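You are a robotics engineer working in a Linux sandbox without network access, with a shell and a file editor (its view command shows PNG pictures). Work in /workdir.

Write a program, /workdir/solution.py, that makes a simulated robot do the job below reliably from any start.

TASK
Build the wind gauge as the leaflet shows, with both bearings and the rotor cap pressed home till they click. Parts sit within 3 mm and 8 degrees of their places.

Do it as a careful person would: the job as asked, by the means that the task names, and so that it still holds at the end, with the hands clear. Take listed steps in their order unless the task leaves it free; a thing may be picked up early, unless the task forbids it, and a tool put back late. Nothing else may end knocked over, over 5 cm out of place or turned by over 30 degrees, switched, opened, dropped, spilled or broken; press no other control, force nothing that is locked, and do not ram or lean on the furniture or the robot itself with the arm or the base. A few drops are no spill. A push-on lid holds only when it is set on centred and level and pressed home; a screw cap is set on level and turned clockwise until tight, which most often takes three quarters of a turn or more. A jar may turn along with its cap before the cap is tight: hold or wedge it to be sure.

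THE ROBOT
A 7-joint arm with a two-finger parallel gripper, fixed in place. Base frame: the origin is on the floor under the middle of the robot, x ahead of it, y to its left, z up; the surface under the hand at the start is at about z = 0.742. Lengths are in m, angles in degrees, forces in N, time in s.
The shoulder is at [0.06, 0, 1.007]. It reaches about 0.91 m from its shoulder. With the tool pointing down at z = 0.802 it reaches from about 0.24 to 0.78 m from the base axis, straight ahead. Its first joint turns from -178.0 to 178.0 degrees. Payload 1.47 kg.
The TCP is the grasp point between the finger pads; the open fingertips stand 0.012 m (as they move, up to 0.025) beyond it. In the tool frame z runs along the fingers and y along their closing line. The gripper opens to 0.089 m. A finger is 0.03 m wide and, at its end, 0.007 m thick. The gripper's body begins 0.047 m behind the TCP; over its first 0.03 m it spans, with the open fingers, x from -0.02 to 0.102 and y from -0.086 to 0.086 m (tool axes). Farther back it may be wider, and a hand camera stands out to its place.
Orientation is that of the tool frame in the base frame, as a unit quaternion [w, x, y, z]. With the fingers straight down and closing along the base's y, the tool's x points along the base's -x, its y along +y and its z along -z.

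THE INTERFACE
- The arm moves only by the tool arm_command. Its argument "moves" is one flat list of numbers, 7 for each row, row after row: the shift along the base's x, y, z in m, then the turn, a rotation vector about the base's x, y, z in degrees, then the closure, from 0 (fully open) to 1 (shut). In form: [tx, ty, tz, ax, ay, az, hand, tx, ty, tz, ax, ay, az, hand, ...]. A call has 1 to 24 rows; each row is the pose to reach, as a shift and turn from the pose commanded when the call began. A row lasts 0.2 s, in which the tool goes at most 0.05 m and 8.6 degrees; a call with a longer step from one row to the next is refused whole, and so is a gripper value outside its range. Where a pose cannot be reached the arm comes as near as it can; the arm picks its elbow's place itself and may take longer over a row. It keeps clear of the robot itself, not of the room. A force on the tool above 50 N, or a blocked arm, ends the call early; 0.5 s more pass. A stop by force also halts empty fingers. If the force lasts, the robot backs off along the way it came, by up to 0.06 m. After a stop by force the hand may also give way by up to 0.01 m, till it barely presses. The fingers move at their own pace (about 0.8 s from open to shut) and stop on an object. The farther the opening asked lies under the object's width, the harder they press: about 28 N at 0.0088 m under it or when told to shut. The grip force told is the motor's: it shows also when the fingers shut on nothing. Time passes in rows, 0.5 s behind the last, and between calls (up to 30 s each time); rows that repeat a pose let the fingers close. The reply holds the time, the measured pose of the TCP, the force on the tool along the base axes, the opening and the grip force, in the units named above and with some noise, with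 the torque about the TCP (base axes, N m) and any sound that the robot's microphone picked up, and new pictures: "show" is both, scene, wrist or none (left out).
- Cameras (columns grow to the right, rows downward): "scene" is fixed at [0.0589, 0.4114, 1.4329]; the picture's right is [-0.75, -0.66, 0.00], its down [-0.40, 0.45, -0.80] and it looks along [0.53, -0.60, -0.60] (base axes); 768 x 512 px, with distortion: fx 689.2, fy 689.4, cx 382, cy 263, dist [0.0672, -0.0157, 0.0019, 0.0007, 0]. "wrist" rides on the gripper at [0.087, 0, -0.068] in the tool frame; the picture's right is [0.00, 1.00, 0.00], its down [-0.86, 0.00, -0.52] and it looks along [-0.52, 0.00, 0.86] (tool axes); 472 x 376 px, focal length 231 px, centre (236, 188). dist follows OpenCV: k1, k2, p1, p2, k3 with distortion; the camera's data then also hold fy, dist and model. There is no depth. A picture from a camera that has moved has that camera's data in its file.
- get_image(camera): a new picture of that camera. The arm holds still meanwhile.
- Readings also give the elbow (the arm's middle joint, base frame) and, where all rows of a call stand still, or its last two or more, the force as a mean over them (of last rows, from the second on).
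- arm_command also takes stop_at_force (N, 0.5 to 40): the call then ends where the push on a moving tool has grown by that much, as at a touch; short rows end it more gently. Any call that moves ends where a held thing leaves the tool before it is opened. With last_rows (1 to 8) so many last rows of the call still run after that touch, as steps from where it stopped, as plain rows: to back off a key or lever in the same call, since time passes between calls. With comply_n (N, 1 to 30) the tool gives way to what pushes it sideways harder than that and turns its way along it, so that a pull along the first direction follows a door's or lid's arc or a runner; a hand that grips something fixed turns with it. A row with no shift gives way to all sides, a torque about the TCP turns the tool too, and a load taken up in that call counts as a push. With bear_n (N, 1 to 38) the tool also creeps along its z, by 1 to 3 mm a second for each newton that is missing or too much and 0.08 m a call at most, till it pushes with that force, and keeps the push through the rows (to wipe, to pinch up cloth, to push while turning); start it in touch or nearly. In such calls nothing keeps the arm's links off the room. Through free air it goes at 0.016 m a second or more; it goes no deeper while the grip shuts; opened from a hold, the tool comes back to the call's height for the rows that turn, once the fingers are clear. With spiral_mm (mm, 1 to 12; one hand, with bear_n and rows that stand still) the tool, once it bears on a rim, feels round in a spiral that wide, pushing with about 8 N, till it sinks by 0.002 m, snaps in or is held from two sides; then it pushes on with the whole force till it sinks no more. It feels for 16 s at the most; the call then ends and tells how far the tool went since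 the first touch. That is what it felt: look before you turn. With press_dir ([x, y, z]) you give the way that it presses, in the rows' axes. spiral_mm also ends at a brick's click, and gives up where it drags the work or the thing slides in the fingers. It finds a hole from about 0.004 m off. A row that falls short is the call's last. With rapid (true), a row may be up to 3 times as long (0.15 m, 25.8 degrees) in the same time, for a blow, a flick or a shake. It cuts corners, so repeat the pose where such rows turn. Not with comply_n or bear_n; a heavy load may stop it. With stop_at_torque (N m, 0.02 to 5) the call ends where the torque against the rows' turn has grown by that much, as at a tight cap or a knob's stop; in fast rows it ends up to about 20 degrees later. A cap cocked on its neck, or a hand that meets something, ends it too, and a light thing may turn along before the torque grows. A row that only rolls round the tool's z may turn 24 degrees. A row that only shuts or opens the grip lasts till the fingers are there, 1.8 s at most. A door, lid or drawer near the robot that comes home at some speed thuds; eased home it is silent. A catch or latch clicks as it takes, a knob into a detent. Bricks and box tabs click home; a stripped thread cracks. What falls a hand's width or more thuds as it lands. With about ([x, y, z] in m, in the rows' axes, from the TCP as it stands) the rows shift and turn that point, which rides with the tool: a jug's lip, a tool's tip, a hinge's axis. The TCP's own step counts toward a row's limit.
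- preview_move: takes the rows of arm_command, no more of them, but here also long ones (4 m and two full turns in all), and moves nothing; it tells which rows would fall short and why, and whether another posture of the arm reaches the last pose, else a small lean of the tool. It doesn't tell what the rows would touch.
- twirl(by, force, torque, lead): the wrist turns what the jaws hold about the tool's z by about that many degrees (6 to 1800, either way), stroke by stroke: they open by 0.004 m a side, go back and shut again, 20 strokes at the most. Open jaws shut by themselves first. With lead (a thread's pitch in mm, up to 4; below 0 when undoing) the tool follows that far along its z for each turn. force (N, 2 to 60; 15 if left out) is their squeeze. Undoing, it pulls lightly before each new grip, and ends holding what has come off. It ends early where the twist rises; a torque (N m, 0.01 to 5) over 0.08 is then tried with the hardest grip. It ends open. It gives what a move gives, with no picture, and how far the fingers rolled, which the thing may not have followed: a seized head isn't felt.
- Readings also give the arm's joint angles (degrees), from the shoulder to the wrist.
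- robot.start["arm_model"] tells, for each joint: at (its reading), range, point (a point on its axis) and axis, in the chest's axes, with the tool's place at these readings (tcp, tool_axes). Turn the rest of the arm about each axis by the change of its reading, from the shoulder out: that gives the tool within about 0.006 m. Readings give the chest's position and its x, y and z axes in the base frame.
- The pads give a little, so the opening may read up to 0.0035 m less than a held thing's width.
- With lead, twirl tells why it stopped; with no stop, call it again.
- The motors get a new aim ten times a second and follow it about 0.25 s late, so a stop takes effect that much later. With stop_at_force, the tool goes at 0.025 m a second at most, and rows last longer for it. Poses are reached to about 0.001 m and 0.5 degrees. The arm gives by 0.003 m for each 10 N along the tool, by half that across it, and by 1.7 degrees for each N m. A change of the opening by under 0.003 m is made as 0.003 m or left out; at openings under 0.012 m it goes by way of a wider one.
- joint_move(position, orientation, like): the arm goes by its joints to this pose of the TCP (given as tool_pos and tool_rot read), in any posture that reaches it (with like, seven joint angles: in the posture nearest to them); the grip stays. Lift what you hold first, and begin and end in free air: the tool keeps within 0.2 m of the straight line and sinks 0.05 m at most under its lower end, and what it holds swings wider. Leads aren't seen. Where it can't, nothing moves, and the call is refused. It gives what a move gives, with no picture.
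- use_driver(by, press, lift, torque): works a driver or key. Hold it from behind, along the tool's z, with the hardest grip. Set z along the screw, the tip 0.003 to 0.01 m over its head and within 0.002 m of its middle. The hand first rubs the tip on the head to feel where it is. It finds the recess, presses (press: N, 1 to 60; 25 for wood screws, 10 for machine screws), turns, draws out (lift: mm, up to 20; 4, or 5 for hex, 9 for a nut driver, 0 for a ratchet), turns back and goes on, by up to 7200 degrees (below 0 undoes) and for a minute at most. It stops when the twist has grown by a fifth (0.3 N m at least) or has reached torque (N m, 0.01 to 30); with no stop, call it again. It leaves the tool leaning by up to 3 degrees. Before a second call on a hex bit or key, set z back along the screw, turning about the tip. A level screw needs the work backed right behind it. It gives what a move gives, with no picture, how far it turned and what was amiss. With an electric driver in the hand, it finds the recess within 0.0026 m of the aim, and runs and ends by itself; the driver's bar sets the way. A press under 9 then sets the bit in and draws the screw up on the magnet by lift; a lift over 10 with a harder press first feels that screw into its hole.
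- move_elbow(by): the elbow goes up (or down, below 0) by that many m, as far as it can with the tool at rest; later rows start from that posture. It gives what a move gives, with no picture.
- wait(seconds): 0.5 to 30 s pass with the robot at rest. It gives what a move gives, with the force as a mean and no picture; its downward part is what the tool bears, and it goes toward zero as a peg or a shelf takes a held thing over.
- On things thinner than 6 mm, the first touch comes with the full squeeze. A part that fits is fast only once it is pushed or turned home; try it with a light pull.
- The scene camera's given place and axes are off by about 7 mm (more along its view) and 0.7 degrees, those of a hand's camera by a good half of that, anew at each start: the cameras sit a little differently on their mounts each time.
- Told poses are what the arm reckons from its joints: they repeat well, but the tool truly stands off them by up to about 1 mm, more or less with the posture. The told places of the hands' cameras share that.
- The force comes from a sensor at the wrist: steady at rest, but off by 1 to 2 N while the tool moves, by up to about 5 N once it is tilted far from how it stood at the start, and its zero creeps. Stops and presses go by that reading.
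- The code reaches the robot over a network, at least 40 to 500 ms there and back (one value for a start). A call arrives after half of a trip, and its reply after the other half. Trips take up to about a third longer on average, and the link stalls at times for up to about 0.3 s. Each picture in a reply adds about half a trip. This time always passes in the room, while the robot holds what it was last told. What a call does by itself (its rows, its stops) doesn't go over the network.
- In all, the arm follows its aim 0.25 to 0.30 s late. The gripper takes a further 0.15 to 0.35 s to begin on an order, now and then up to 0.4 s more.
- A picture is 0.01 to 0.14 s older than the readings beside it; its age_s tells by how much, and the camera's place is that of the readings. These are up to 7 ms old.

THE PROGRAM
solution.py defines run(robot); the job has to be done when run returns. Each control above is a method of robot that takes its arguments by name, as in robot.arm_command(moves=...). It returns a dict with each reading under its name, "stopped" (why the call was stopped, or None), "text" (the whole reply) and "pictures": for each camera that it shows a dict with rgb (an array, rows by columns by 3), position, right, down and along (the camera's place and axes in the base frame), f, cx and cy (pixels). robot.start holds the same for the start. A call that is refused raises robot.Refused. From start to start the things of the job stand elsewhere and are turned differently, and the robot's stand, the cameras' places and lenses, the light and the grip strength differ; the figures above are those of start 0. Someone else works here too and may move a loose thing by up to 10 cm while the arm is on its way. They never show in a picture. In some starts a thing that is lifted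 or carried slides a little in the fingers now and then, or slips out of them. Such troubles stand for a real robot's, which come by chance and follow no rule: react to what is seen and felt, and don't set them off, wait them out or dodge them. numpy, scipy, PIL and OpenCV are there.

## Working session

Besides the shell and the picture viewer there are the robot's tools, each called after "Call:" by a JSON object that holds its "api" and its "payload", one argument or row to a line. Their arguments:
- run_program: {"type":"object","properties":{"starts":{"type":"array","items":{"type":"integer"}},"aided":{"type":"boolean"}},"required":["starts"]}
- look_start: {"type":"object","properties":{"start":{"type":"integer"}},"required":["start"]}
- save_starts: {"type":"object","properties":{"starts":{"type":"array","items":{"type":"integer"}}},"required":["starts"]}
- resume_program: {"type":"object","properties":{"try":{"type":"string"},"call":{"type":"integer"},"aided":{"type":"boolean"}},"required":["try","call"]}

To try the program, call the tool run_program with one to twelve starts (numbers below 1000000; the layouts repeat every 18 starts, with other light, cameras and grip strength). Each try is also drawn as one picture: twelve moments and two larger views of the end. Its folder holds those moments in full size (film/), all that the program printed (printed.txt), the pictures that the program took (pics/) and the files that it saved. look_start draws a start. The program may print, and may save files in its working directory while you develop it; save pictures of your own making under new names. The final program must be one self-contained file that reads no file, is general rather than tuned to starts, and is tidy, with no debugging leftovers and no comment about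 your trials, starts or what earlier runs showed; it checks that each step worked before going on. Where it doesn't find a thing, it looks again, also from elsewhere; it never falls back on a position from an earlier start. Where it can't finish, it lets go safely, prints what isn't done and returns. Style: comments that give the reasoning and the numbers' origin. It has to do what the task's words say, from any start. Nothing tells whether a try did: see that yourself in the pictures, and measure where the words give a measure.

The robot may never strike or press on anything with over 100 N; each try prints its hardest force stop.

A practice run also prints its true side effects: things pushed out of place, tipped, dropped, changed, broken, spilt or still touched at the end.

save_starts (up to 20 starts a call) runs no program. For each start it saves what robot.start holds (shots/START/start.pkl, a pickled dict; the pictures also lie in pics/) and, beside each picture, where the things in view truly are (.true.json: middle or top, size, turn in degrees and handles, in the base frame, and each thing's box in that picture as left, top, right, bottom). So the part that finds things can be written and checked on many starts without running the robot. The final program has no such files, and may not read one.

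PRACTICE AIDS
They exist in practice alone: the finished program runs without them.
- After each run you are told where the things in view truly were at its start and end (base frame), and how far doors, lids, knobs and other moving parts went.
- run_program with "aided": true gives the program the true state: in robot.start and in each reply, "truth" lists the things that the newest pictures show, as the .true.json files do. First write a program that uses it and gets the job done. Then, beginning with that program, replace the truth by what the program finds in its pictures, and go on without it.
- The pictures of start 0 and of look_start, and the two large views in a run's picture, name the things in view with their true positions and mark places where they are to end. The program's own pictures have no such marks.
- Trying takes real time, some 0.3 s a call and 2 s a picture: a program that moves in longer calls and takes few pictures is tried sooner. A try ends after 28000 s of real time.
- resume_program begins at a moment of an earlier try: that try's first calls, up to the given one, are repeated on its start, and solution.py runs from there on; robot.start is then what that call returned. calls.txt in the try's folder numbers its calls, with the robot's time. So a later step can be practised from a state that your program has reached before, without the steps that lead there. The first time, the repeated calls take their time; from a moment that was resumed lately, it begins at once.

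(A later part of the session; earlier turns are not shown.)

```bash
cd /workdir && ls && wc -l src/*.py && cat src/a_geom.py src/b_shapes.py
```

```text
aided.py
crop.py
dev.py
dims.pkl
dims.py
dims2.py
exp1.py
kin.py
lib0.py
lib1.py
mont.py
pics
reach.py
runs
shots
slides.py
solution.py
src
src_old1
start0
summ.sh
t.py
t2.py
v
  176 src/a_geom.py
   57 src/b_shapes.py
  155 src/c_vision.py
  134 src/d_find.py
  132 src/e_arm.py
  467 src/f_job.py
   44 src/x_dbg.py
 1165 total
import cv2
import numpy as np
from scipy.ndimage import map_coordinates
from scipy.spatial import ConvexHull
from scipy.spatial.transform import Rotation

MM = 0.001
UP = np.array([0.0, 0.0, 1.0])
SHOULDER = np.array([0.06, 0.0, 1.007])


# ---------------------------------------------------------------- poses (4 x 4 matrices)

def shift(x=0.0, y=0.0, z=0.0):
    T = np.eye(4)
    T[:3, 3] = x, y, z
    return T


def turn(x=0.0, y=0.0, z=0.0):
    """A rotation vector in degrees as a pose."""
    T = np.eye(4)
    T[:3, :3] = Rotation.from_rotvec([x, y, z], degrees=True).as_matrix()
    return T


def inv(T):
    return np.linalg.inv(T)


def apply(T, points):
    return np.asarray(points) @ T[:3, :3].T + T[:3, 3]


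def rotvec(R):
    return Rotation.from_matrix(R[:3, :3]).as_rotvec(degrees=True)


def yaw_of(T):
    return np.degrees(np.arctan2(T[1, 0] - T[0, 1], T[0, 0] + T[1, 1]))


def tilt_of(T):
    return np.degrees(np.arccos(np.clip(T[2, 2], -1, 1)))


def upright(position, yaw):
    return shift(*position) @ turn(z=yaw)


def wrap(angle, period=360.0):
    return (angle + period / 2) % period - period / 2


def unit(v):
    v = np.asarray(v, float)
    return v / np.maximum(np.linalg.norm(v, axis=-1, keepdims=True), 1e-12)


# ---------------------------------------------------------------- edge models

class Shape:
    """A thing's edges as points with tangents, and convex solids that hide edges.

    It is built from sizes in mm and answers in m.
    """

    def __init__(self, spacing=1.5):
        self.spacing = spacing
        self.points, self.tangents = np.zeros((0, 3)), np.zeros((0, 3))
        self.solids, self.cones, self.domes = [], [], []

    def _steps(self, length):
        n = max(2, int(round(length / self.spacing)))
        return (np.arange(n)[:, None] + 0.5) / n

    def _add(self, points, tangents):
        self.points = np.vstack([self.points, points * MM])
        self.tangents = np.vstack([self.tangents, np.broadcast_to(tangents, points.shape)])

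    @staticmethod
    def _spokes(axis, fractions):
        u = unit(np.cross(axis, [0.3, 0.5, 0.1]))
        return np.cos(2 * np.pi * fractions) * u + np.sin(2 * np.pi * fractions) * np.cross(axis, u)

    def solid(self, corners):
        corners = np.asarray(corners, float) * MM
        planes = np.unique(np.round(ConvexHull(corners).equations, 6), axis=0)
        self.solids.append((planes, corners))
        return self

    def line(self, a, b):
        a, b = np.array(a, float), np.array(b, float)
        self._add(a + (b - a) * self._steps(np.linalg.norm(b - a)), unit(b - a))
        return self

    def loop(self, corners):
        for a, b in zip(corners, np.roll(corners, 1, axis=0)):
            self.line(a, b)
        return self

    def circle(self, centre, radius, axis=UP):
        spokes = self._spokes(axis, self._steps(2 * np.pi * radius))
        self._add(centre + radius * spokes, np.cross(axis, spokes))
        return self

    def prism(self, corners, depth):
        corners = np.array(corners, float)
        for corner in corners:
            self.line(corner, corner + depth)
        return self.loop(corners).loop(corners + depth).solid(np.vstack([corners, corners + depth]))

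    def box(self, x0, x1, half_width, z0, z1):
        return self.prism(rectangle(x0, x1, half_width, z0), [0, 0, z1 - z0])

    def cone(self, a, b, radius_a, radius_b):
        a, b = np.array(a, float), np.array(b, float)
        spokes = self._spokes(unit(b - a), np.arange(24)[:, None] / 24)
        self.cones.append((a, b, radius_a, radius_b))
        return self.solid(np.vstack([a + radius_a * spokes, b + radius_b * spokes]))

    def cylinder(self, radius, z0, z1, x=0.0):
        self.circle([x, 0, z0], radius).circle([x, 0, z1], radius)
        return self.cone([x, 0, z0], [x, 0, z1], radius, radius)

    def dome(self, centre, radius, axis):
        centre, axis = np.array(centre, float), np.array(axis, float)
        spokes = self._spokes(axis, np.arange(16)[:, None] / 16)
        rings = [np.cos(a) * spokes + np.sin(a) * axis for a in np.radians([0, 22, 45, 67, 85])]
        self.domes.append((centre, radius, axis))
        return self.circle(centre, radius, axis).solid(centre + radius * np.vstack(rings))

    def edges(self, eye):
        """The sharp edges, and the outlines of the round surfaces as seen from eye."""
        seen = Shape(self.spacing)
        seen.points, seen.tangents = self.points, self.tangents
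        for a, b, radius_a, radius_b in self.cones:
            axis, ray = unit(b - a), eye / MM - a
            across = ray - axis * (ray @ axis)
            radius_at_eye = radius_a + (radius_b - radius_a) * (ray @ axis) / np.linalg.norm(b - a)
            cos = radius_at_eye / max(np.linalg.norm(across), 1e-9)
            if abs(cos) < 0.8:
                for side in (-1, 1):
                    spoke = cos * unit(across) + side * np.sqrt(1 - cos ** 2) * np.cross(axis, unit(across))
                    seen.line(a + radius_a * spoke, b + radius_b * spoke)
        for centre, radius, axis in self.domes:
            ray = eye / MM - centre
            cos = min(radius / np.linalg.norm(ray), 1.0)
            spokes = self._spokes(unit(ray), self._steps(2 * np.pi * radius))
            normals = cos * unit(ray) + np.sqrt(1 - cos ** 2) * spokes
            on_dome = normals @ axis > 0
            seen._add(centre + radius * normals[on_dome], np.cross(unit(ray), spokes[on_dome]))
        return seen.points, seen.tangents

    def hides(self, points, eye, margin):
        """Which points lie behind one of the solids, these being grown by margin."""
        hidden = np.zeros(len(points), bool)
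        for planes, _ in self.solids:
            outside = points @ planes[:, :3].T + planes[:, 3] - margin
            rate = (eye - points) @ planes[:, :3].T
            rate[np.abs(rate) < 1e-12] = 1e-12
            cut = -outside / rate
            enter = np.where(rate < 0, cut, 0).max(axis=1, initial=0)
            leave = np.where(rate > 0, cut, 1).min(axis=1, initial=1)
            hidden |= enter < leave
        return hidden

    def distance(self, points):
        """About how far the nearest of the points is from the solids; below zero inside."""
        return min((points @ planes[:, :3].T + planes[:, 3]).max(axis=1).min() for planes, _ in self.solids)


def rectangle(x0, x1, half_width, z):
    return np.array([[x0, -half_width, z], [x1, -half_width, z], [x1, half_width, z], [x0, half_width, z]], float)


# The kit's parts. All sizes are in mm, measured by fitting these models to close pictures.
# Each part's x runs along the gauge's arm, from its SPEED end to its DIRECTION end.

def stand_shape():
    """Origin on the table, under the middle of the arm."""
    shape = Shape(3.0).box(-75, 75, 55, 0, 13).box(-129, 129, 11.2, 46, 62)
    shape.spacing = 1.5
    for x in (-110, 110):
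        shape.cylinder(20, 62, 92, x).circle([x, 0, 92], 15.2)
    return shape


def bearing_shape():
    """Origin in the middle of the lower face."""
    shape = Shape().cylinder(15, 0, 14)
    for radius in (12.4, 7.8, 4.9):
        shape.circle([0, 0, 14], radius)
    return shape


def hub_shape():
    """Origin in the middle of the face with the three sockets."""
    shape = Shape().cylinder(23.9, -15.9, 0).cylinder(4.7, -43.5, -16)
    shape.circle([0, 0, 0], 6.9).cone([0, 0, 0], [0, 0, 9.3], 6.9, 6.9).circle([0, 0, 9.8], 6.4)
    shape.cone([0, 0, 10], [0, 0, 17.6], 3.9, 3.9).circle([0, 0, 18.1], 3.4)
    for angle in (0, 120, 240):
        shape.loop(apply(turn(z=angle), rectangle(8.55, 18.4, 4.9, 0)))
    return shape


def scoop_shape():
    """Origin where the peg meets the bar."""
    shape = Shape(1.0).box(-4.9, 35, 5.8, 0.4, 9.6).box(-4.7, 4.7, 4.7, -11.6, 0)
    return shape.dome([55.8, 0, 4.9], 20.8, [0, 1, 0])


def cap_shape():
    """Origin in the middle of the lower face."""
    shape = Shape().circle([0, 0, 0], 14.9).cone([0, 0, 0], [0, 0, 12.5], 15, 15)
    return shape.circle([0, 0, 14.5], 13.6)


def vane_shape():
    """Origin where the shaft meets the boss."""
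    shape = Shape().cylinder(11.8, 0, 19.4).cylinder(4.7, -27.5, 0)
    shape.box(-49.8, 41.8, 5.9, 6, 17.8).box(41.8, 82.8, 5.9, 5.5, 18.1)
    shape.cone([-50, 0, 12], [-61, 0, 12], 7.3, 7.3).cone([-63, 0, 12], [-78, 0, 12], 7.0, 0.5)
    shape.spacing = 1.0
    return shape.loop(rectangle(46.05, 78.55, 1.85, 18.1))


def fin_shape():
    """Origin where the middle of the tab meets the blade."""
    blade = [[-20.1, -1.5, 0], [23.8, -1.5, 0], [40.2, -1.5, 55.3], [12.9, -1.5, 55.3]]
    return Shape(1.0).prism(blade, [0, 3, 0]).box(-15.7, 15.7, 1.5, -9.5, 0)
```

```bash
cd /workdir && cat src/c_vision.py
```

```text
# ---------------------------------------------------------------- measuring in pictures

def finger_tip(width):
    """How far the fingertips stand beyond the TCP: 12 mm when open, 25 mm at most, on 55 mm links."""
    return np.sqrt(0.055 ** 2 - (width / 2 - 0.009) ** 2) - 0.030


def hand_shape(width):
    """The fingers, their links and the palm in the tool frame, as things that hide edges."""
    shape, half, tip = Shape(), width / 2 / MM, finger_tip(width) / MM
    for side in (-1, 1):
        pad = [(half, tip), (half + 7, tip), (half, tip - 50), (half + 18, tip - 45)]
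        link = [(half + 2, tip - 45), (half + 26, tip - 42), (half + 36, tip - 62), (50, -90), (8, -90)]
        for outline, reach in ((pad, 16), (link, 20)):
            shape.solid([(x, side * y, z) for y, z in outline for x in (-reach, reach)])
    return shape.solid([(x, y, z) for x in (-38, 38) for y in (-60, 60) for z in (-51, -100)])


def wrist_shape():
    """The palm, wrist and camera in the tool frame, a little larger than the task describes them."""
    shape = Shape().cone([0, 0, -85], [0, 0, -300], 52, 52)
    for xs, zs in (((-30, 40), (-47, -100)), ((55, 122), (-58, -120))):
        shape.solid([(x, y, z) for x in xs for y in (-55, 55) for z in zs])
    return shape


class View:
    """A picture of the hand camera, with the told poses of camera and tool."""

    def __init__(self, reply):
        picture = reply['pictures']['wrist']
        self.rgb = picture['rgb'].astype(np.float32)
        self.f = picture['f']
        self.centre = np.array([picture['cx'], picture['cy']]) - 0.5  # pixel middles are whole numbers here
        self.camera = shift(*picture['position'])
        axes = np.array([picture['right'], picture['down'], picture['along']]).T
        self.camera[:3, :3] = Rotation.from_matrix(axes).as_matrix()
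        self.tool = reply['tool']
        self.hand = hand_shape(reply['width'])
        # The weakest brightness slope that counts as an edge, from the picture's own grain.
        smooth = cv2.blur(self.rgb, (1, 3))
        self.faint = max(1.5, 2.2 * np.median(np.linalg.norm(smooth[:, 2:] - smooth[:, :-2], axis=2)) / 2)

    def pixels(self, points):
        return self.centre + self.f * points[..., :2] / np.maximum(points[..., 2:], 1e-3)

    def inside(self, pixels, border):
        size = np.array(self.rgb.shape[1::-1])
        return np.all((pixels > border) & (pixels < size - 1 - border), axis=-1)

    def colours(self, pixels):
        rows_columns = np.moveaxis(pixels[..., ::-1], -1, 0)
        return np.stack([map_coordinates(self.rgb[..., c], rows_columns, order=1, mode='nearest')
                         for c in range(3)], axis=-1)

    def edge_offsets(self, pixels, normals, reach):
        """How far along each normal the likeliest edge lies (pixels), and how clear it is (0 to 1)."""
        steps = np.arange(-reach - 1.5, reach + 1.75, 0.5)
        along = normals[:, ::-1] * [1, -1]
        line = pixels[:, None] + steps[:, None] * normals[:, None]
        profile = sum(self.colours(line + k * along[:, None]) for k in (-1, 0, 1)) / 3
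        slope = np.linalg.norm(profile[:, 4:] - profile[:, :-4], axis=2) / 2
        before, here, after = slope[:, :-2], slope[:, 1:-1], slope[:, 2:]
        steps = steps[3:-3]
        clear = np.clip(1 - self.faint / np.maximum(here, 1e-6), 0, 1) * (here >= before) * (here > after)
        best = np.argmax(clear * np.sqrt(here) * np.exp(-(steps / reach) ** 2), axis=1)
        pick = np.arange(len(pixels)), best
        bend = np.minimum(before[pick] - 2 * here[pick] + after[pick], -1e-6)
        return steps[best] + np.clip(0.25 * (before[pick] - after[pick]) / bend, -0.5, 0.5), clear[pick]


class Body:
    """A shape at a pose: in the base frame, or in the tool frame while it is held."""

    def __init__(self, shape, pose, held=False):
        self.shape, self.pose, self.held = shape, pose, held

    def pose_in(self, view):
        return view.tool @ self.pose if self.held else self.pose

    def middle(self):
        return apply(self.pose, (self.shape.points.min(axis=0) + self.shape.points.max(axis=0)) / 2)


def visible_edges(body, view, mount, others=()):
    """The body's edge points that the view can see: their index, place, pixel and normal in the picture."""
    camera, pose = view.camera @ mount, body.pose_in(view)
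    eye = apply(inv(pose), camera[:3, 3])
    points, tangents = body.shape.edges(eye)
    to_camera = inv(camera) @ pose
    ahead = apply(to_camera, points)
    pixels = view.pixels(ahead)
    step = view.pixels(apply(to_camera, points + 0.1 * MM * tangents)) - pixels
    end_on = np.linalg.norm(step, axis=1) < 0.3 * 0.1 * MM * view.f / np.maximum(ahead[:, 2], 1e-3)
    keep = (ahead[:, 2] > 0.03) & view.inside(pixels, 3) & ~end_on
    keep[keep] = ~body.shape.hides(points[keep], eye, -0.15 * MM)
    covers = [(view.hand, view.tool, 1.5 * MM)]
    covers += [(other.shape, other.pose_in(view), -0.15 * MM) for other in others if other is not body]
    for shape, place, margin in covers:
        local = inv(place) @ pose
        keep[keep] = ~shape.hides(apply(local, points[keep]), apply(local, eye), margin)
    return np.flatnonzero(keep), points[keep], pixels[keep], unit(step[keep])[:, ::-1] * [1, -1]


def fit(free, views, mount, scene=(), reaches=(5, 4, 3, 2, 2, 1.5), mount_doubt=None):
    """Move the bodies until their edges lie on those in the views; returns the camera's mount.

    free holds pairs of a body and the doubt about its present pose: mm along and degrees about its
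    own axes, or the tool's if it is held. With mount_doubt the camera's place on the hand is fitted too.
    """
    bodies = [body for body, _ in free]
    doubts = [doubt for _, doubt in free] + [mount_doubt or (0,) * 6]
    scale = np.tile([MM] * 3 + [np.pi / 180] * 3, len(doubts))
    prior = 1 / (np.maximum(np.concatenate(doubts), 1e-4) * scale) ** 2
    moved = np.zeros(len(prior))
    for reach in reaches:
        normal, pull = np.diag(prior), -prior * moved
        for view in views:
            for k, body in enumerate(bodies):
                _, points, pixels, normals = visible_edges(body, view, mount, [*bodies, *scene])
                if len(points) < 8:
                    continue
                offsets, weights = view.edge_offsets(pixels, normals, reach)
                weights /= (1 + (offsets / max(0.5, reach / 2.5)) ** 2) ** 2
                frame, points = (view.tool, apply(body.pose, points)) if body.held else (body.pose, points)
                to_camera = inv(view.camera @ mount) @ frame
                ahead = apply(to_camera, points)
                by_camera = np.c_[normals, -(normals * ahead[:, :2]).sum(axis=1) / ahead[:, 2]]
                by_camera *= view.f / ahead[:, 2:]
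                by_body = by_camera @ to_camera[:3, :3]
                J = np.zeros((len(points), len(prior)))
                J[:, 6 * k:6 * k + 6] = np.c_[by_body, np.cross(points, by_body)]
                J[:, -6:] = -np.c_[by_camera, np.cross(ahead, by_camera)]
                normal += J.T @ (J * weights[:, None])
                pull += J.T @ (weights * offsets)
        step = np.linalg.solve(normal, pull)
        moved += step
        steps = [shift(*s[:3]) @ turn(*np.degrees(s[3:])) for s in step.reshape(-1, 6)]
        for body, change in zip(bodies, steps):
            body.pose = change @ body.pose if body.held else body.pose @ change
        mount = mount @ steps[-1]
    return mount


def support(body, views, mount, scene=()):
    """The share of the body's visible edges that the views really show within a pixel."""
    found = []
    for view in views:
        _, _, pixels, normals = visible_edges(body, view, mount, scene)
        if len(pixels):
            offsets, clear = view.edge_offsets(pixels, normals, 2.5)
            found.extend((np.abs(offsets) < 0.8) * np.minimum(2 * clear, 1))
    return float(np.mean(found)) if len(found) >= 20 else 0.0
```

```bash
cd /workdir && cat src/d_find.py src/e_arm.py src/x_dbg.py
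```

```text
# ---------------------------------------------------------------- finding things

DIRECTIONS = 8  # edge directions told apart while searching


def edge_pixels(view):
    """Where the picture has edges, and the direction of the slope there (radians)."""
    smooth = cv2.GaussianBlur(view.rgb, (0, 0), 0.7)
    dx, dy = cv2.Sobel(smooth, cv2.CV_32F, 1, 0), cv2.Sobel(smooth, cv2.CV_32F, 0, 1)
    channel = np.argmax(dx ** 2 + dy ** 2, axis=2)[..., None]
    dx, dy = (np.take_along_axis(d, channel, 2)[..., 0] for d in (dx, dy))
    weakest = 8 * view.faint  # Sobel gives eight times the slope
    edges = cv2.Canny(dx.astype(np.int16), dy.astype(np.int16), weakest, 2 * weakest, L2gradient=True)
    return edges > 0, np.arctan2(dy, dx)


def edge_nearness(view, blur):
    """For each direction, a map of how near an edge of that direction is, less what clutter gives anyway."""
    edges, slope = edge_pixels(view)
    maps = []
    for k in range(DIRECTIONS):
        alike = np.abs(wrap(slope - k * np.pi / DIRECTIONS, np.pi)) < np.pi / DIRECTIONS
        distance = cv2.distanceTransform((~(edges & alike)).astype(np.uint8), cv2.DIST_L2, 3)
        near = np.exp(-0.5 * (np.minimum(distance, 20) / blur) ** 2)
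        maps.append(np.pad((near - 0.7 * cv2.blur(near, (31, 31)))[1:-1, 1:-1], 1))
    return np.array(maps)


# Tones: maps that are above zero wherever a thing of that colour could be, and higher where it is likelier.
# Light, colour cast and table differ too much for more than such loose bounds.

def black(view):
    smooth = cv2.blur(view.rgb, (2, 2)) + 5
    grey = smooth.max(axis=2)
    around = cv2.morphologyEx(grey, cv2.MORPH_CLOSE, np.ones((55, 55), np.uint8))
    return np.log(0.8 * cv2.blur(around, (41, 41)) / grey) - np.ptp(smooth, axis=2) / 100


def orange(view):
    r, g, b = np.moveaxis(view.rgb + 10, -1, 0)
    return np.minimum(np.log(r / g) - 0.12, np.log(r / b) - 0.3)


def pale(view):
    return (view.rgb.min(axis=2) - 20) / (view.rgb.max(axis=2) + 1) - 0.35


def any_colour(view):
    return np.ones(view.rgb.shape[:2])


def silhouette(shape, pose, view, mount):
    picture = np.zeros(view.rgb.shape[:2], np.uint8)
    for _, corners in shape.solids:
        ahead = apply(inv(view.camera @ mount) @ pose, corners)
        if ahead[:, 2].min() > 0.01:
            cv2.fillConvexPoly(picture, cv2.convexHull(np.rint(view.pixels(ahead)).astype(np.int32)), 1)
    return picture


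def likeness(kind, body, views, mount, scene=()):
    """From 0 to 1, how well the views bear out that such a thing lies there, by edges and tone."""
    stands_out = []
    for view in views if kind.tone in (black, orange) else ():
        tone, own = kind.tone(view), silhouette(body.shape, body.pose_in(view), view, mount)
        free = cv2.dilate(silhouette(view.hand, view.tool, view, mount), np.ones((7, 7))) == 0
        rim = np.sort(tone[free & (cv2.dilate(own, np.ones((11, 11))) > cv2.dilate(own, np.ones((5, 5))))])
        if len(rim) > 20:
            stands_out.extend(np.searchsorted(rim, tone[free & (own > 0)] - 0.1) / len(rim))
    contrast = np.clip((np.mean(stands_out) - 0.2) / 0.6, 0, 1) if stands_out else 1.0
    return support(body, views, mount, scene) * float(contrast)


def search(kind, rest, view, mount, wanted, stride=2, count=8):
    """The likeliest poses of a thing that lies as in rest, but turned and anywhere among the wanted places."""
    camera, nearness, mask = view.camera @ mount, edge_nearness(view, 0.8 * stride), kind.tone(view) > 0
    eye, last, anchor = camera[:3, 3], np.array(mask.shape[::-1]) - 1, kind.spots[0]
    pixels = np.argwhere(mask[::stride, ::stride])[:, ::-1] * stride
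    rays = np.c_[(pixels - view.centre) / view.f, np.ones(len(pixels))] @ camera[:3, :3].T
    places = eye + rays * (apply(rest, anchor)[2] - eye[2]) / np.minimum(rays[:, 2:], -0.01)
    keep = wanted(places)
    keep[keep] = ~view.hand.hides(apply(inv(view.tool), places[keep]), apply(inv(view.tool), eye), 3 * MM)
    places, tiles = places[keep], (pixels[keep] // (32 * stride)) @ [1, 100]

    def lookup(points, pose, group):
        ahead = apply(inv(camera), group)[:, None] + (points - anchor) @ pose[:3, :3].T @ camera[:3, :3]
        return np.moveaxis(np.clip(np.rint(view.pixels(ahead)), 0, last).astype(int), -1, 0)

    period = kind.period if abs(rest[2, 2]) > 0.99 else 360
    radius = np.linalg.norm(kind.shape.points - anchor, axis=1).max()
    yaws = np.arange(0, max(period, 1), np.degrees(7 * MM / radius))  # no edge is missed by more than 3.5 mm
    found = []
    for tile in np.unique(tiles):  # within a tile of the picture, the same edges are in sight
        for yaw in yaws:
            pose, group = turn(z=yaw) @ rest, places[tiles == tile]
            columns, rows = lookup(kind.spots, pose, group)
            group = group[mask[rows, columns].mean(axis=1) > 0.7]
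            if len(group) == 0:
                continue
            body = Body(kind.shape, shift(*group[len(group) // 2] - apply(pose, anchor)) @ pose)
            _, points, _, normals = visible_edges(body, view, mount)
            if len(points) < 30:
                continue
            some = np.linspace(0, len(points) - 1, min(len(points), 120)).astype(int)
            directions = np.rint(np.arctan2(*normals[some].T[::-1]) * DIRECTIONS / np.pi).astype(int) % DIRECTIONS
            columns, rows = lookup(points[some], pose, group)
            scores = nearness[directions, rows, columns].mean(axis=1)
            found.append((scores.max(), shift(*group[scores.argmax()] - apply(pose, anchor)) @ pose))
    best = []
    for score, pose in sorted(found, key=lambda pair: -pair[0]):
        if score < 0.25 or len(best) == count:
            break
        if not any(np.linalg.norm(apply(pose, anchor) - apply(other, anchor)) < 0.015
                   and abs(wrap(yaw_of(pose @ inv(other)), period or 1)) < 40 for other in best):
            best.append(pose)
    return best


def locate(kind, rests, views, mount, wanted, scene=()):
    """All things of that kind that the views may show, as pairs of likeness and body, the best first."""
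    found = []
    for view in views:
        for rest in rests:
            for pose in search(kind, rest, view, mount, wanted):
                body = Body(kind.shape, pose)
                fit([(body, (3, 3, 0.5, 0.5, 0.5, 6 if kind.period else 0))], views, mount, scene)
                found.append((likeness(kind, body, views, mount, scene), body))
    best = []
    for score, body in sorted(found, key=lambda pair: -pair[0]):
        if all(np.linalg.norm(body.middle() - other.middle()) > 0.025 for _, other in best):
            best.append((score, body))
    return best
# ---------------------------------------------------------------- moving the arm

FULL_WIDTH = 0.0888


class Trouble(Exception):
    """A step did not go as planned."""


class Lost(Trouble):
    """The part is no longer between the fingers."""


def tool_pose(position, side, lean=0.0):
    """Fingers down with the camera toward the azimuth side; lean swings the fingertips that way."""
    return shift(*position) @ turn(z=side) @ turn(y=-lean) @ turn(x=180)


def bearing_of(position):
    return np.degrees(np.arctan2(position[1] - SHOULDER[1], position[0] - SHOULDER[0]))


def stretch(tool):
    """The distance from shoulder to wrist that a tool pose needs; the arm model allows 0.648 m.

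    The wrist lies 0.247 m behind the TCP and 0.076 m off the tool's axis, on whichever side is nearest.
    """
    axis = tool[:3, 2]
    reach = tool[:3, 3] - 0.247 * axis - SHOULDER
    return np.hypot(reach @ axis, np.linalg.norm(reach - axis * (reach @ axis)) - 0.076)


def split_pose(tool):
    """Position, lean (a rotation vector) and roll, for moves that never cross the last joint's stop.

    That stop is met with the camera turned toward the shoulder, so the roll is counted from the far side.
    """
    axis = np.cross(-UP, tool[:3, 2])
    lean = unit(axis) * np.degrees(np.arctan2(np.linalg.norm(axis), -tool[2, 2]))
    outward = bearing_of(tool[:3, 3])
    side = outward + wrap(yaw_of(turn(*-lean) @ tool @ turn(x=180)) - outward)
    return np.r_[tool[:3, 3], lean[:2], side]


def join_pose(values):
    return shift(*values[:3]) @ turn(*values[3:5]) @ turn(z=values[5]) @ turn(x=180)


class Arm:
    """Moves to absolute poses, and keeps track of the commanded pose that the rows count from."""

    def __init__(self, robot):
        self.robot = robot
        self.sounds = []
        self.holding = None  # the opening at which a part was gripped
        self.closure = 1 - min(robot.start['width'] / FULL_WIDTH, 1.0)
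        self._read(robot.start)
        self.aim = self.tool.copy()
        self.lens = inv(self.tool) @ View(self.reply).camera

    def _read(self, reply):
        w, x, y, z = reply['tool_rot']
        self.tool = shift(*reply['tool_pos'])
        self.tool[:3, :3] = Rotation.from_quat([x, y, z, w]).as_matrix()
        self.width, self.squeeze = reply['width'], reply['grip_force']
        self.force = np.array(reply.get('mean force', reply['ft_force']))
        self.reply = dict(reply, tool=self.tool)
        if reply.get('heard'):
            self.sounds.append(str(reply['heard']))

    def send(self, poses, **options):
        """Run one row for each pose; True if a force or a lost part ended the call early."""
        rows = [[*(pose - self.aim)[:3, 3], *rotvec(pose @ inv(self.aim)), self.closure] for pose in poses]
        self._read(self.robot.arm_command(moves=[float(x) for row in rows for x in row], **options))
        stopped = bool(self.reply['stopped'])
        short = 'out of reach' in self.reply['text']
        self.aim = self.tool.copy() if stopped or short else poses[-1].copy()
        if self.holding is not None and self.width < self.holding - min(3 * MM, self.holding / 2):
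            self.holding = None
            raise Lost('the part slipped out of the fingers')
        if short and not stopped and np.linalg.norm((poses[-1] - self.tool)[:3, 3]) > 3 * MM:
            raise Trouble('a pose is out of reach')
        return stopped

    def move(self, goal, step=0.04, swing=8.0, **options):
        """Go straight to the goal in rows of at most step m and swing degrees; True if stopped on the way."""
        a, b = split_pose(self.aim), split_pose(goal)
        rows = int(max(np.linalg.norm((b - a)[:3]) / step, 1.05 * np.linalg.norm((b - a)[3:]) / swing)) + 1
        while True:
            poses = [join_pose(a + (b - a) * k / rows) for k in range(rows + 1)]
            if all(np.linalg.norm(rotvec(p @ inv(q))) < 8.5 for p, q in zip(poses, poses[1:])):
                break
            rows += 1
        return any(self.send(poses[k:k + 24], **options) for k in range(1, rows + 1, 24))

    def travel(self, goal, **options):
        """A move through what should be free air."""
        if self.move(goal, **options):
            raise Trouble('a move was stopped: ' + self.reply['stopped'])

    def rest(self, rows=2, **options):
        self.send([self.aim] * rows, **options)

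    def nudge(self, by):
        """A small shift that ends at rest, so that the force reading is a steady mean."""
        return self.send([shift(*by) @ self.aim] * 3)

    def trim(self, goal, tolerance=0.25 * MM, tries=5):
        """Bring the measured pose sideways onto the goal; the joints move in steps worth up to 0.8 mm."""
        for _ in range(tries):
            miss = (goal - self.tool)[:3, 3] * [1, 1, 0]
            if np.linalg.norm(miss) < tolerance:
                return
            self.send([shift(*0.7 * miss) @ self.aim])

    def grip(self, width):
        self.holding = None
        self.closure = float(np.clip(1 - width / FULL_WIDTH, 0, 1))
        self.rest(3)

    def look(self):
        self.rest(1, show='wrist')
        return View(self.reply)

    def swing_to(self, goal):
        """Go by the joints to the goal, with the elbow up and the last joint in the middle of its range."""
        x, y, z, w = Rotation.from_matrix(goal[:3, :3]).as_quat()
        like = [float(bearing_of(goal[:3, 3])), 0, 0, 100, 0, 70, 0]
        self._read(self.robot.joint_move(position=goal[:3, 3].tolist(), orientation=[w, x, y, z], like=like))
        self.aim = self.tool.copy()




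import pickle
np.set_printoptions(suppress=True,linewidth=200,legacy='1.25')
def show(T): return f'{np.round(T[:3,3]*1000,1)}{np.round(rotvec(T),1)}'
MID=dict(bearing=[0,0,.007],hub=[0,0,-.0125],scoop=[.036,.0075,.005],cap=[0,0,.008],vane=[.0025,0,-.0036],fin=[.01,0,.023],arm=[0,0,.046])
def things(a,name): return [t for t in a.reply.get('truth',[]) if t['name'].endswith(name)]
def truth(a,name,pose):
    c=apply(pose,MID[name]); ts=things(a,name)
    if ts:
        t=min(ts,key=lambda t:np.linalg.norm(c-t['centre'])); print('  T tilt',t['tilt'],'err',((c-t['centre'])*1000).round(1),round(wrap(yaw_of(pose)-t['yaw'],dict(hub=120,cap=.01,bearing=.01).get(name,360)),1))
    else: print()
def inhand(b,kind,part,view,tag):
    p=Body(part.shape,part.pose.copy(),True)
    LOG[-1].update(kind=kind.name,held=part.pose.copy(),what=tag)
    fit([(p,(4,.5,4,.5,8,1 if kind.period else 0))],[view],b.mount,reaches=(8,6,5,4,3,2,2,1.5))
    print('   ',tag,((p.middle()-part.middle())*1000).round(1),rotvec(p.pose@inv(part.pose)).round(1),round(support(p,[view],b.mount),2),b.arm.width,end=''); truth(b.arm,kind.name,b.arm.tool@part.pose)
def dump(b):
    b.arm.rest(5); b.arm.look()
    for t in b.arm.reply.get('truth',[]):
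        if any(t['name'].endswith(n) for n in [*MID,'tray']): print('      D',t['name'],t['centre'],t.get('yaw'),t.get('tilt'))
LOG=[]; B=[]
_look=Arm.look
def look(self):
    import sys
    v=_look(self); f=sys._getframe(1); v.n=len(LOG); names=[]
    while f and len(names)<5: names.append(f.f_code.co_name); f=f.f_back
    LOG.append(dict(tag='<'.join(n for n in names if n[0]!='<'),width=self.width,tool=self.tool,clock=self.reply['clock'],truth=self.reply.get('truth'),cam=v.camera[:3,3].copy(),built={k:x.pose.copy() for k,x in B[0].built.items()}))
    return v
Arm.look=look
_read=Arm._read
def read(self,r):
    _read(self,r)
    if r.get('heard') and r['heard']!='snap' or r['stopped'] or 'out of reach' in r['text']:
        print('  !!',r['clock'],r['tool_pos'],r['width'],r.get('heard'),r['stopped'],[l for l in r['text'].split('\n') if 'out of reach' in l])
Arm._read=read
def run(robot):
    b=Builder(robot); B.append(b)
    try: b.build(); print('DONE',b.arm.reply['clock'])
    except Trouble as e: print('TROUBLE',e)
    except Exception:
        import traceback; print('CRASH',traceback.format_exc())
    pickle.dump((LOG,b.mount),open('log.pkl','wb'))
    print('.\n'*3+'-'*3000)
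```

```bash
cd /workdir && sed -n 1,330p src/f_job.py
```

```text
# ---------------------------------------------------------------- the job

MOST_STRETCH = 0.642  # leaves the elbow bent by about 16 degrees
SEEN = 0.5            # likeness from which a thing counts as seen; real ones score 0.65 to 0.95


class Kind:
    """What is known about one sort of thing; lengths are given in mm.

    spots: points that show its tone. period: the turn after which it looks the same again (0 if round).
    levels: heights over the table at which its origin may rest. width: between the fingers.
    pinch: where the fingertips end on it. travel: how far it goes into its seat.
    top: for what has to be pressed home, the height of the face to press on.
    """

    def __init__(self, name, shape, tone, spots, period, levels, width=0, pinch=(0, 0, 0), travel=0, top=0):
        self.name, self.shape, self.tone, self.period = name, shape, tone, period
        self.spots, self.pinch = np.array(spots) * MM, np.array(pinch) * MM
        self.width, self.travel, self.top = width * MM, travel * MM, top * MM
        self.rests = [shift(z=level * MM) for level in levels]


FLOORS = (4, 0, 13)  # a tray's floor, the table, the stand's plate
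STAND = Kind('stand', stand_shape(), pale, [(x, 0, 62) for x in (0, -60, -30, 30, 60)], 180, [0])
BEARING = Kind('bearing', bearing_shape(), any_colour, [(0, 0, 14)], 0, FLOORS,
               width=30, pinch=(0, 0, 6), travel=4, top=14)
HUB = Kind('hub', hub_shape(), black, [(0, 0, 0), (18, 0, -4), (-9, 16, -4), (-9, -16, -4)], 120, [52],
           width=48, pinch=(0, 0, -19), travel=25)
SCOOP = Kind('scoop', scoop_shape(), black, [(45, 6, 5), (55, 12, 5), (66, 6, 5), (30, 0, 5), (0, 0, 5)], 360, [20],
             width=12, pinch=(17, 0, 2.5), travel=11.6)
CAP = Kind('cap', cap_shape(), orange, [(0, 0, 15)], 0, FLOORS,
           width=30, pinch=(0, 0, 3.5), travel=6.5, top=16)
VANE = Kind('vane', vane_shape(), black, [(x, 0, 12) for x in (0, -40, -20, 20, 40, 60, 78)], 360, [35],
            width=24, pinch=(0, 0, 1.5), travel=25)
FIN = Kind('fin', fin_shape(), orange, [(14, 0, 25), (-10, 0, 7), (18, 0, 7), (18, 0, 48), (32, 0, 48)], 360, [16],
           width=3, pinch=(12, 0, 10), travel=9.5)


class Step:
    """One part's place: seat is its pose in its parent's frame once it is set in."""

    def __init__(self, name, kind, parent, seat):
        self.name, self.kind, self.parent, self.seat = name, kind, parent, seat


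# The leaflet's steps 2 to 7. Bearings and cap stop 1 mm short of home until they are pressed.
STEPS = [Step('rotor bearing', BEARING, 'stand', shift(-0.110, 0, 0.088)),
         Step('vane bearing', BEARING, 'stand', shift(0.110, 0, 0.088)),
         Step('hub', HUB, 'stand', shift(-0.110, 0, 0.1195)),
         Step('first scoop', SCOOP, 'hub', shift(0.0135)),
         Step('second scoop', SCOOP, 'hub', turn(z=-120) @ shift(0.0135)),
         Step('third scoop', SCOOP, 'hub', turn(z=120) @ shift(0.0135)),
         Step('cap', CAP, 'hub', shift(z=0.0115)),
         Step('vane', VANE, 'stand', shift(0.110, 0, 0.1030)),
         Step('fin', FIN, 'vane', shift(0.0623, 0, 0.0181))]

# Rounds of overview pictures, as (distance from the shoulder, azimuth) of the spot under the camera.
SWEEPS = [[(0.60, 25), (0.60, -8), (0.60, -40)],
          [(0.66, -55), (0.66, -24), (0.66, 8), (0.66, 40)],
          [(0.42, 65), (0.42, 22), (0.42, -22), (0.42, -65)]]


def within_reach(tool, limit=0.63):
    """The pose, drawn in toward the shoulder as far as the arm's length demands."""
    inward = unit((SHOULDER - tool[:3, 3]) * [1, 1, 0])
    for _ in range(200):
        if stretch(tool) <= limit:
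            break
        tool = shift(*2 * MM * inward) @ tool
    return tool


def at_height(tool, z):
    return shift(z=z - tool[2, 3]) @ tool


def level(pose):
    return upright(pose[:3, 3], yaw_of(pose))


def around(place, radius):
    return lambda places: np.linalg.norm((places - place)[:, :2], axis=1) < radius


class Builder:
    def __init__(self, robot):
        self.arm = Arm(robot)
        self.mount = np.eye(4)  # the hand camera's true pose in the frame of its told one
        self.table = 0.742      # the task's figure, until the stand has been measured
        self.built = {}         # the stand and the parts on it, by name
        self.overviews = []
        self.places = {}        # for each kind, where to look first

    # ---- getting about

    def safe_height(self):
        """The TCP's height at which the fingers, and a shaft hanging from them, pass over the gauge."""
        tops = [apply(body.pose, body.shape.points)[:, 2].max() for body in self.built.values()]
        return max([self.table + 0.14, *tops]) + (0.05 if self.arm.holding is None else 0.08)

    def clearance(self, shape, tool):
        """How far a shape that rides with the tool stays from the gauge."""
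        return min(shape.distance(apply(inv(tool) @ body.pose, body.shape.points)) for body in self.built.values())

    def go_over(self, goal):
        """Rise, cross at a safe height and come down to the goal."""
        arm, height = self.arm, self.safe_height()
        swing = np.linalg.norm(rotvec(goal @ inv(arm.aim)))
        if np.linalg.norm((goal - arm.aim)[:2, 3]) > 0.04 or swing > 20:
            for pose in (arm.aim, goal):
                if pose[2, 3] < height - 5 * MM:
                    arm.travel(within_reach(at_height(pose, height), MOST_STRETCH))
        arm.travel(goal)

    def viewpoint(self, target, distance, side=0.0, lean=31.0):
        """A pose that aims the camera at the target; side counts from the direction away from the robot.

        The camera is tipped by 31 degrees on the hand, so with that lean it looks straight down.
        """
        tool = tool_pose([0, 0, 0], bearing_of(target) + side, lean)
        return within_reach(shift(*(target - apply(tool @ self.arm.lens, [0, 0, distance]))) @ tool)

    def look_at(self, target, distance, side=0.0, lean=31.0):
        self.go_over(self.viewpoint(target, distance, side, lean))
        return self.arm.look()

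    def look_twice(self, place):
        """Two views from either side of a place, so that heights show and nothing is seen only edge-on."""
        frame = upright([*place[:2], self.table], bearing_of(place))
        height = self.safe_height() - self.table + 0.105
        return [self.look_at(apply(frame, [-0.09, y, 0]), height) for y in (0.08, -0.08)]

    def spot_on_table(self, distance, azimuth):
        return apply(upright([*SHOULDER[:2], self.table], azimuth), [distance, 0, 0])

    def survey(self, sweep):
        self.overviews = [self.look_at(self.spot_on_table(*spot), 0.42, lean=28) for spot in sweep]

    # ---- the stand

    def find_stand(self):
        self.arm.grip(FULL_WIDTH)
        self.arm.swing_to(self.viewpoint(self.spot_on_table(*SWEEPS[0][0]), 0.42, lean=28))
        for sweep in SWEEPS:
            self.survey(sweep)
            found = []
            for view in self.overviews:  # one by one, since they do not agree before the camera is calibrated
                for pose in search(STAND, shift(z=self.table), view, self.mount, around(SHOULDER, 0.9), 3, 3):
                    stand = Body(STAND.shape, pose)
                    fit([(stand, (8, 8, 15, 0, 0, 4))], [view], self.mount, reaches=(6, 5, 4, 3, 3, 2, 2))
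                    shown = len(visible_edges(stand, view, self.mount)[0]) / len(STAND.shape.points)
                    found.append((support(stand, [view], self.mount) * min(shown / 0.4, 1), stand))
            print('stand', [round(s, 2) for s, _ in found])  # DBG
            for score, stand in sorted(found, key=lambda pair: -pair[0])[:1]:
                # The SPEED end is the left one for someone who faces the leaflet from the robot's side.
                if wrap(yaw_of(stand.pose) - bearing_of(stand.pose[:3, 3])) > 0:
                    stand.pose = stand.pose @ turn(z=180)
                if score > SEEN and self.calibrate(stand):
                    return
        raise Trouble('the stand was not found')

    def calibrate(self, stand):
        """Views of the stand from all round give its pose and the camera's true place on the hand."""
        views = [self.look_at(apply(stand.pose, [x, 0, 0.092]), distance, side, lean)
                 for x, distance, side, lean in ((0, 0.25, 0, 25), (-0.08, 0.18, 80, 0), (-0.08, 0.18, 150, -10),
                                                 (0.08, 0.18, 0, 0), (0.08, 0.18, -80, 10), (0.06, 0.18, -150, -5),
                                                 (0, 0.24, 0, 50))]
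        free = [(stand, (10, 10, 10, 0, 0, 5))]
        fit(free, views[:1], self.mount, reaches=(12, 8, 6, 4, 3))
        mount = fit(free, views, self.mount, reaches=(14, 14, 12, 10, 8, 8, 6, 6, 4, 4, 3, 3, 2, 2, 2, 1.5, 1.5),
                    mount_doubt=(5, 5, 5, 0.6, 0.6, 0.6))
        print('mount', show(mount), 'stand', show(stand.pose), [round(support(stand, [v], mount), 2) for v in views]); truth(self.arm, 'arm', stand.pose)  # DBG
        if min(support(stand, [view], mount) for view in views) < 0.35:
            return False
        self.mount, self.table, self.built['stand'] = mount, stand.pose[2, 3], stand
        return True

    def move_gauge(self, pose):
        """Note a new pose of the stand, which carries along all that is built on it."""
        change = pose @ inv(self.built['stand'].pose)
        for body in self.built.values():
            body.pose = change @ body.pose

    def refit_gauge(self, views, names=(), extra=()):
        """Measure the stand anew and then the named parts on it; False if the stand is not where it was."""
        stand = Body(STAND.shape, self.built['stand'].pose)
        scene = [stand, *extra, *(body for name, body in self.built.items() if name != 'stand')]
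        fit([(stand, (3, 3, 0.3, 0, 0, 2))], views, self.mount, scene)
        print('   gauge', round(support(stand, views[-1:], self.mount, scene), 2), end='')  # DBG
        if support(stand, views[-1:], self.mount, scene) < 0.35:
            return False
        self.move_gauge(stand.pose)
        for name in names:
            if name != 'stand':
                fit([(self.built[name], (1.5, 1.5, 0.3, 2, 2, 5))], views, self.mount, scene)
        return True

    def find_gauge_again(self):
        place = self.built['stand'].pose[:3, 3]
        for score, stand in self.locate(STAND, self.look_twice(place), around(place, 0.2))[:1]:
            if score > 0.4:
                flipped = abs(yaw_of(stand.pose @ inv(self.built['stand'].pose))) > 90
                return self.move_gauge(level(stand.pose) @ turn(z=180 * flipped))
        raise Trouble('the stand is no longer to be seen')

    # ---- taking a part

    def locate(self, kind, views, wanted):
        rests = [shift(z=self.table) @ rest for rest in kind.rests]
        return locate(kind, rests, views, self.mount, wanted, () if kind is STAND else self.built.values())

    def find(self, kind):
        """A loose part of that kind and the views that show it: first where one was seen, then all over."""
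        for sweep in (None, *SWEEPS):
            if sweep:
                self.survey(sweep)
            if sweep or kind not in self.places:
                found = self.locate(kind, self.overviews, around(SHOULDER, 0.92))[:4]
                print('  places', [round(s, 2) for s, _ in found])  # DBG
                # Of like parts the farthest comes first: it needs a lean that only the first seats allow.
                order = [(score < 0.8 * found[0][0], -np.hypot(*body.middle()[:2]), tuple(body.middle()))
                         for score, body in found if score > 0.35]
                self.places[kind] = [np.array(place) for _, _, place in sorted(order)]
            while self.places[kind]:
                place = self.places[kind].pop(0)
                views = self.look_twice(place)
                found = self.locate(kind, views, around(place, 0.16))
                print('  found', [round(s, 2) for s, _ in found[:5]], end='')  # DBG
                parts = [body for score, body in found if score > max(SEEN, 0.85 * found[0][0])]
                if parts:
                    return min(parts, key=lambda body: np.linalg.norm(body.middle() - place)), views
        raise Trouble(f'no loose {kind.name} was found')

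    def clutter(self, part, views):
        """For each side of a round part, the share of edges in the pictures where the fingers would go."""
        footprint = np.array([(x, y, 4) for x in range(-18, 19, 2) for y in range(-60, 61, 2) if abs(y) > 22]) * MM
        weights = np.where(np.abs(footprint[:, 1]) < 0.034, 3, 1)
        shares = dict.fromkeys(range(-90, 91, 15), 0.0)
        for view in views:
            edges = cv2.blur(edge_pixels(view)[0].astype(np.float32), (3, 3))
            edges[cv2.dilate(silhouette(part.shape, part.pose, view, self.mount), np.ones((7, 7))) > 0] = 0
            for side in shares:
                frame = upright(part.pose[:3, 3], bearing_of(part.pose[:3, 3]) + side)
                pixels = view.pixels(apply(inv(view.camera @ self.mount) @ frame, footprint))
                shares[side] += np.average(map_coordinates(edges, pixels.T[::-1], order=1), weights=weights)
        return shares

    def seated(self, step, held):
        """The tool's pose with the part, held as given, in its seat; and the way out of the seat."""
        seat = self.built[step.parent].pose @ step.seat
        spare = bearing_of(seat[:3, 3]) - split_pose(seat @ inv(held))[5]  # the turn that would face the camera outward
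        if step.kind.period:
            spare -= wrap(spare, step.kind.period)
        return seat @ turn(z=spare) @ inv(held), seat[:3, 2]

    def plan_grasp(self, step, part, views):
        """The tool's pose in the part's frame: as upright as the arm's reach allows, here and at the seat."""
        kind = step.kind
        if kind is SCOOP:
            choices = [(abs(lean), 180, lean) for lean in range(-39, 40, 3)]
        elif kind is FIN:
            choices = [(abs(lean + 6), 180, lean) for lean in range(-24, 13, 3)]
            choices += [(20 + abs(lean), 0, lean) for lean in range(-12, 40, 3)]
        elif kind is VANE:
            choices = [(lean + side ** 2 / 4, side, lean) for lean in range(0, 52, 3) for side in (0, 6, 12, 22)]
        else:
            outward = bearing_of(part.pose[:3, 3]) - yaw_of(part.pose)
            shares = {0: 0} if kind is HUB else self.clutter(part, views)
            choices = [(abs(lean - 9 * (kind is HUB)) + abs(side) / 10 + 300 * share, outward + side, lean)
                       for side, share in shares.items() for lean in range(0, 43, 3)]
            print('  clutter', np.round(list(shares.values()), 2), 'outward', round(outward), end='')  # DBG
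        for _, side, lean in sorted(choices):
            # A leaning pad's corner dips, and on the vane's boss that corner has to stay near the middle.
            dip = 0.013 * abs(np.sin(np.radians(lean)))
            pinch = kind.pinch + apply(turn(z=side), [dip * (kind is VANE), 0, dip])
            grasp = tool_pose(pinch, side, lean) @ shift(z=-finger_tip(kind.width))
            ends = level(part.pose) @ grasp, self.seated(step, inv(grasp))[0]
            if any(stretch(shift(z=z) @ tool) > MOST_STRETCH for tool in ends for z in (0, 0.04)):
                continue
            if min(self.clearance(wrist_shape(), tool) for tool in ends) > 8 * MM:
                print('  grasp', round(side), lean, [round(stretch(e), 3) for e in ends], [round(self.clearance(wrist_shape(), e), 3) for e in ends])  # DBG
                return grasp
        raise Trouble(f'the {kind.name} is out of reach')

    def pick(self, step):
        """Take a part for this step and lift it out of its holder; returns it as a held body."""
        arm, kind = self.arm, step.kind
        part, views = self.find(kind)
        truth(arm, kind.name, part.pose)  # DBG
        self.places[kind].insert(0, part.middle())
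        grasp = self.plan_grasp(step, part, views)
        self.go_over(within_reach(shift(z=0.07) @ level(part.pose) @ grasp, MOST_STRETCH))
        arm.grip(kind.width + 0.018)
        for heights in ((0.03, 0), (0,)):  # it may be moved until the last moment, so look before each move
            view = arm.look()
            fit([(part, (1.5, 1.5, 0.3, *np.multiply((1, 1, 2), kind.period > 0)))], [view], self.mount)
            print('  near', round(likeness(kind, part, [view], self.mount), 2), end=''); truth(arm, kind.name, part.pose)  # DBG
            if likeness(kind, part, [view], self.mount) < 0.3:
                raise Trouble(f'the {kind.name} is not where it was')
            for height in heights:
                arm.travel(shift(z=height) @ level(part.pose) @ grasp, stop_at_force=6)
        arm.trim(level(part.pose) @ grasp, 0.4 * MM, 3)
        arm.grip(0)
        if kind is VANE and grasp[0, 1] > np.sin(np.radians(15)):
            # So far askew the pads meet the bar and hold badly. Turn the vane in its holder and begin again.
            arm.travel(level(part.pose) @ turn(z=12) @ grasp, swing=2)
            self.let_go()
            return self.pick(step)
        if abs(arm.width - kind.width + 0.5 * MM) > 2 * MM:
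            raise Trouble(f'the fingers did not close on the {kind.name}')
        arm.holding, self.taken_at = arm.width, arm.aim
        part.pose, part.held = inv(arm.tool) @ level(part.pose), True
        part.pose[1, 3] = 0  # the fingers centre it
        inhand(self, kind, part, arm.look(), 'grip')  # DBG
        arm.travel(shift(z=0.04) @ arm.aim, step=0.006)
        inhand(self, kind, part, arm.look(), 'lift')  # DBG
        return part

    # ---- setting it in

    def line_up(self, step, part):
        """Hover over the seat, measuring part and seat in the same pictures; False if the seat has gone."""
        arm, kind, views = self.arm, step.kind, []
        for gap in (0.02, 0.004):
            goal, axis = self.seated(step, part.pose)
            self.go_over(shift(*axis * (kind.travel + gap)) @ goal)
            views.append(arm.look())
            if not self.refit_gauge(views, [step.parent], [part]):
```

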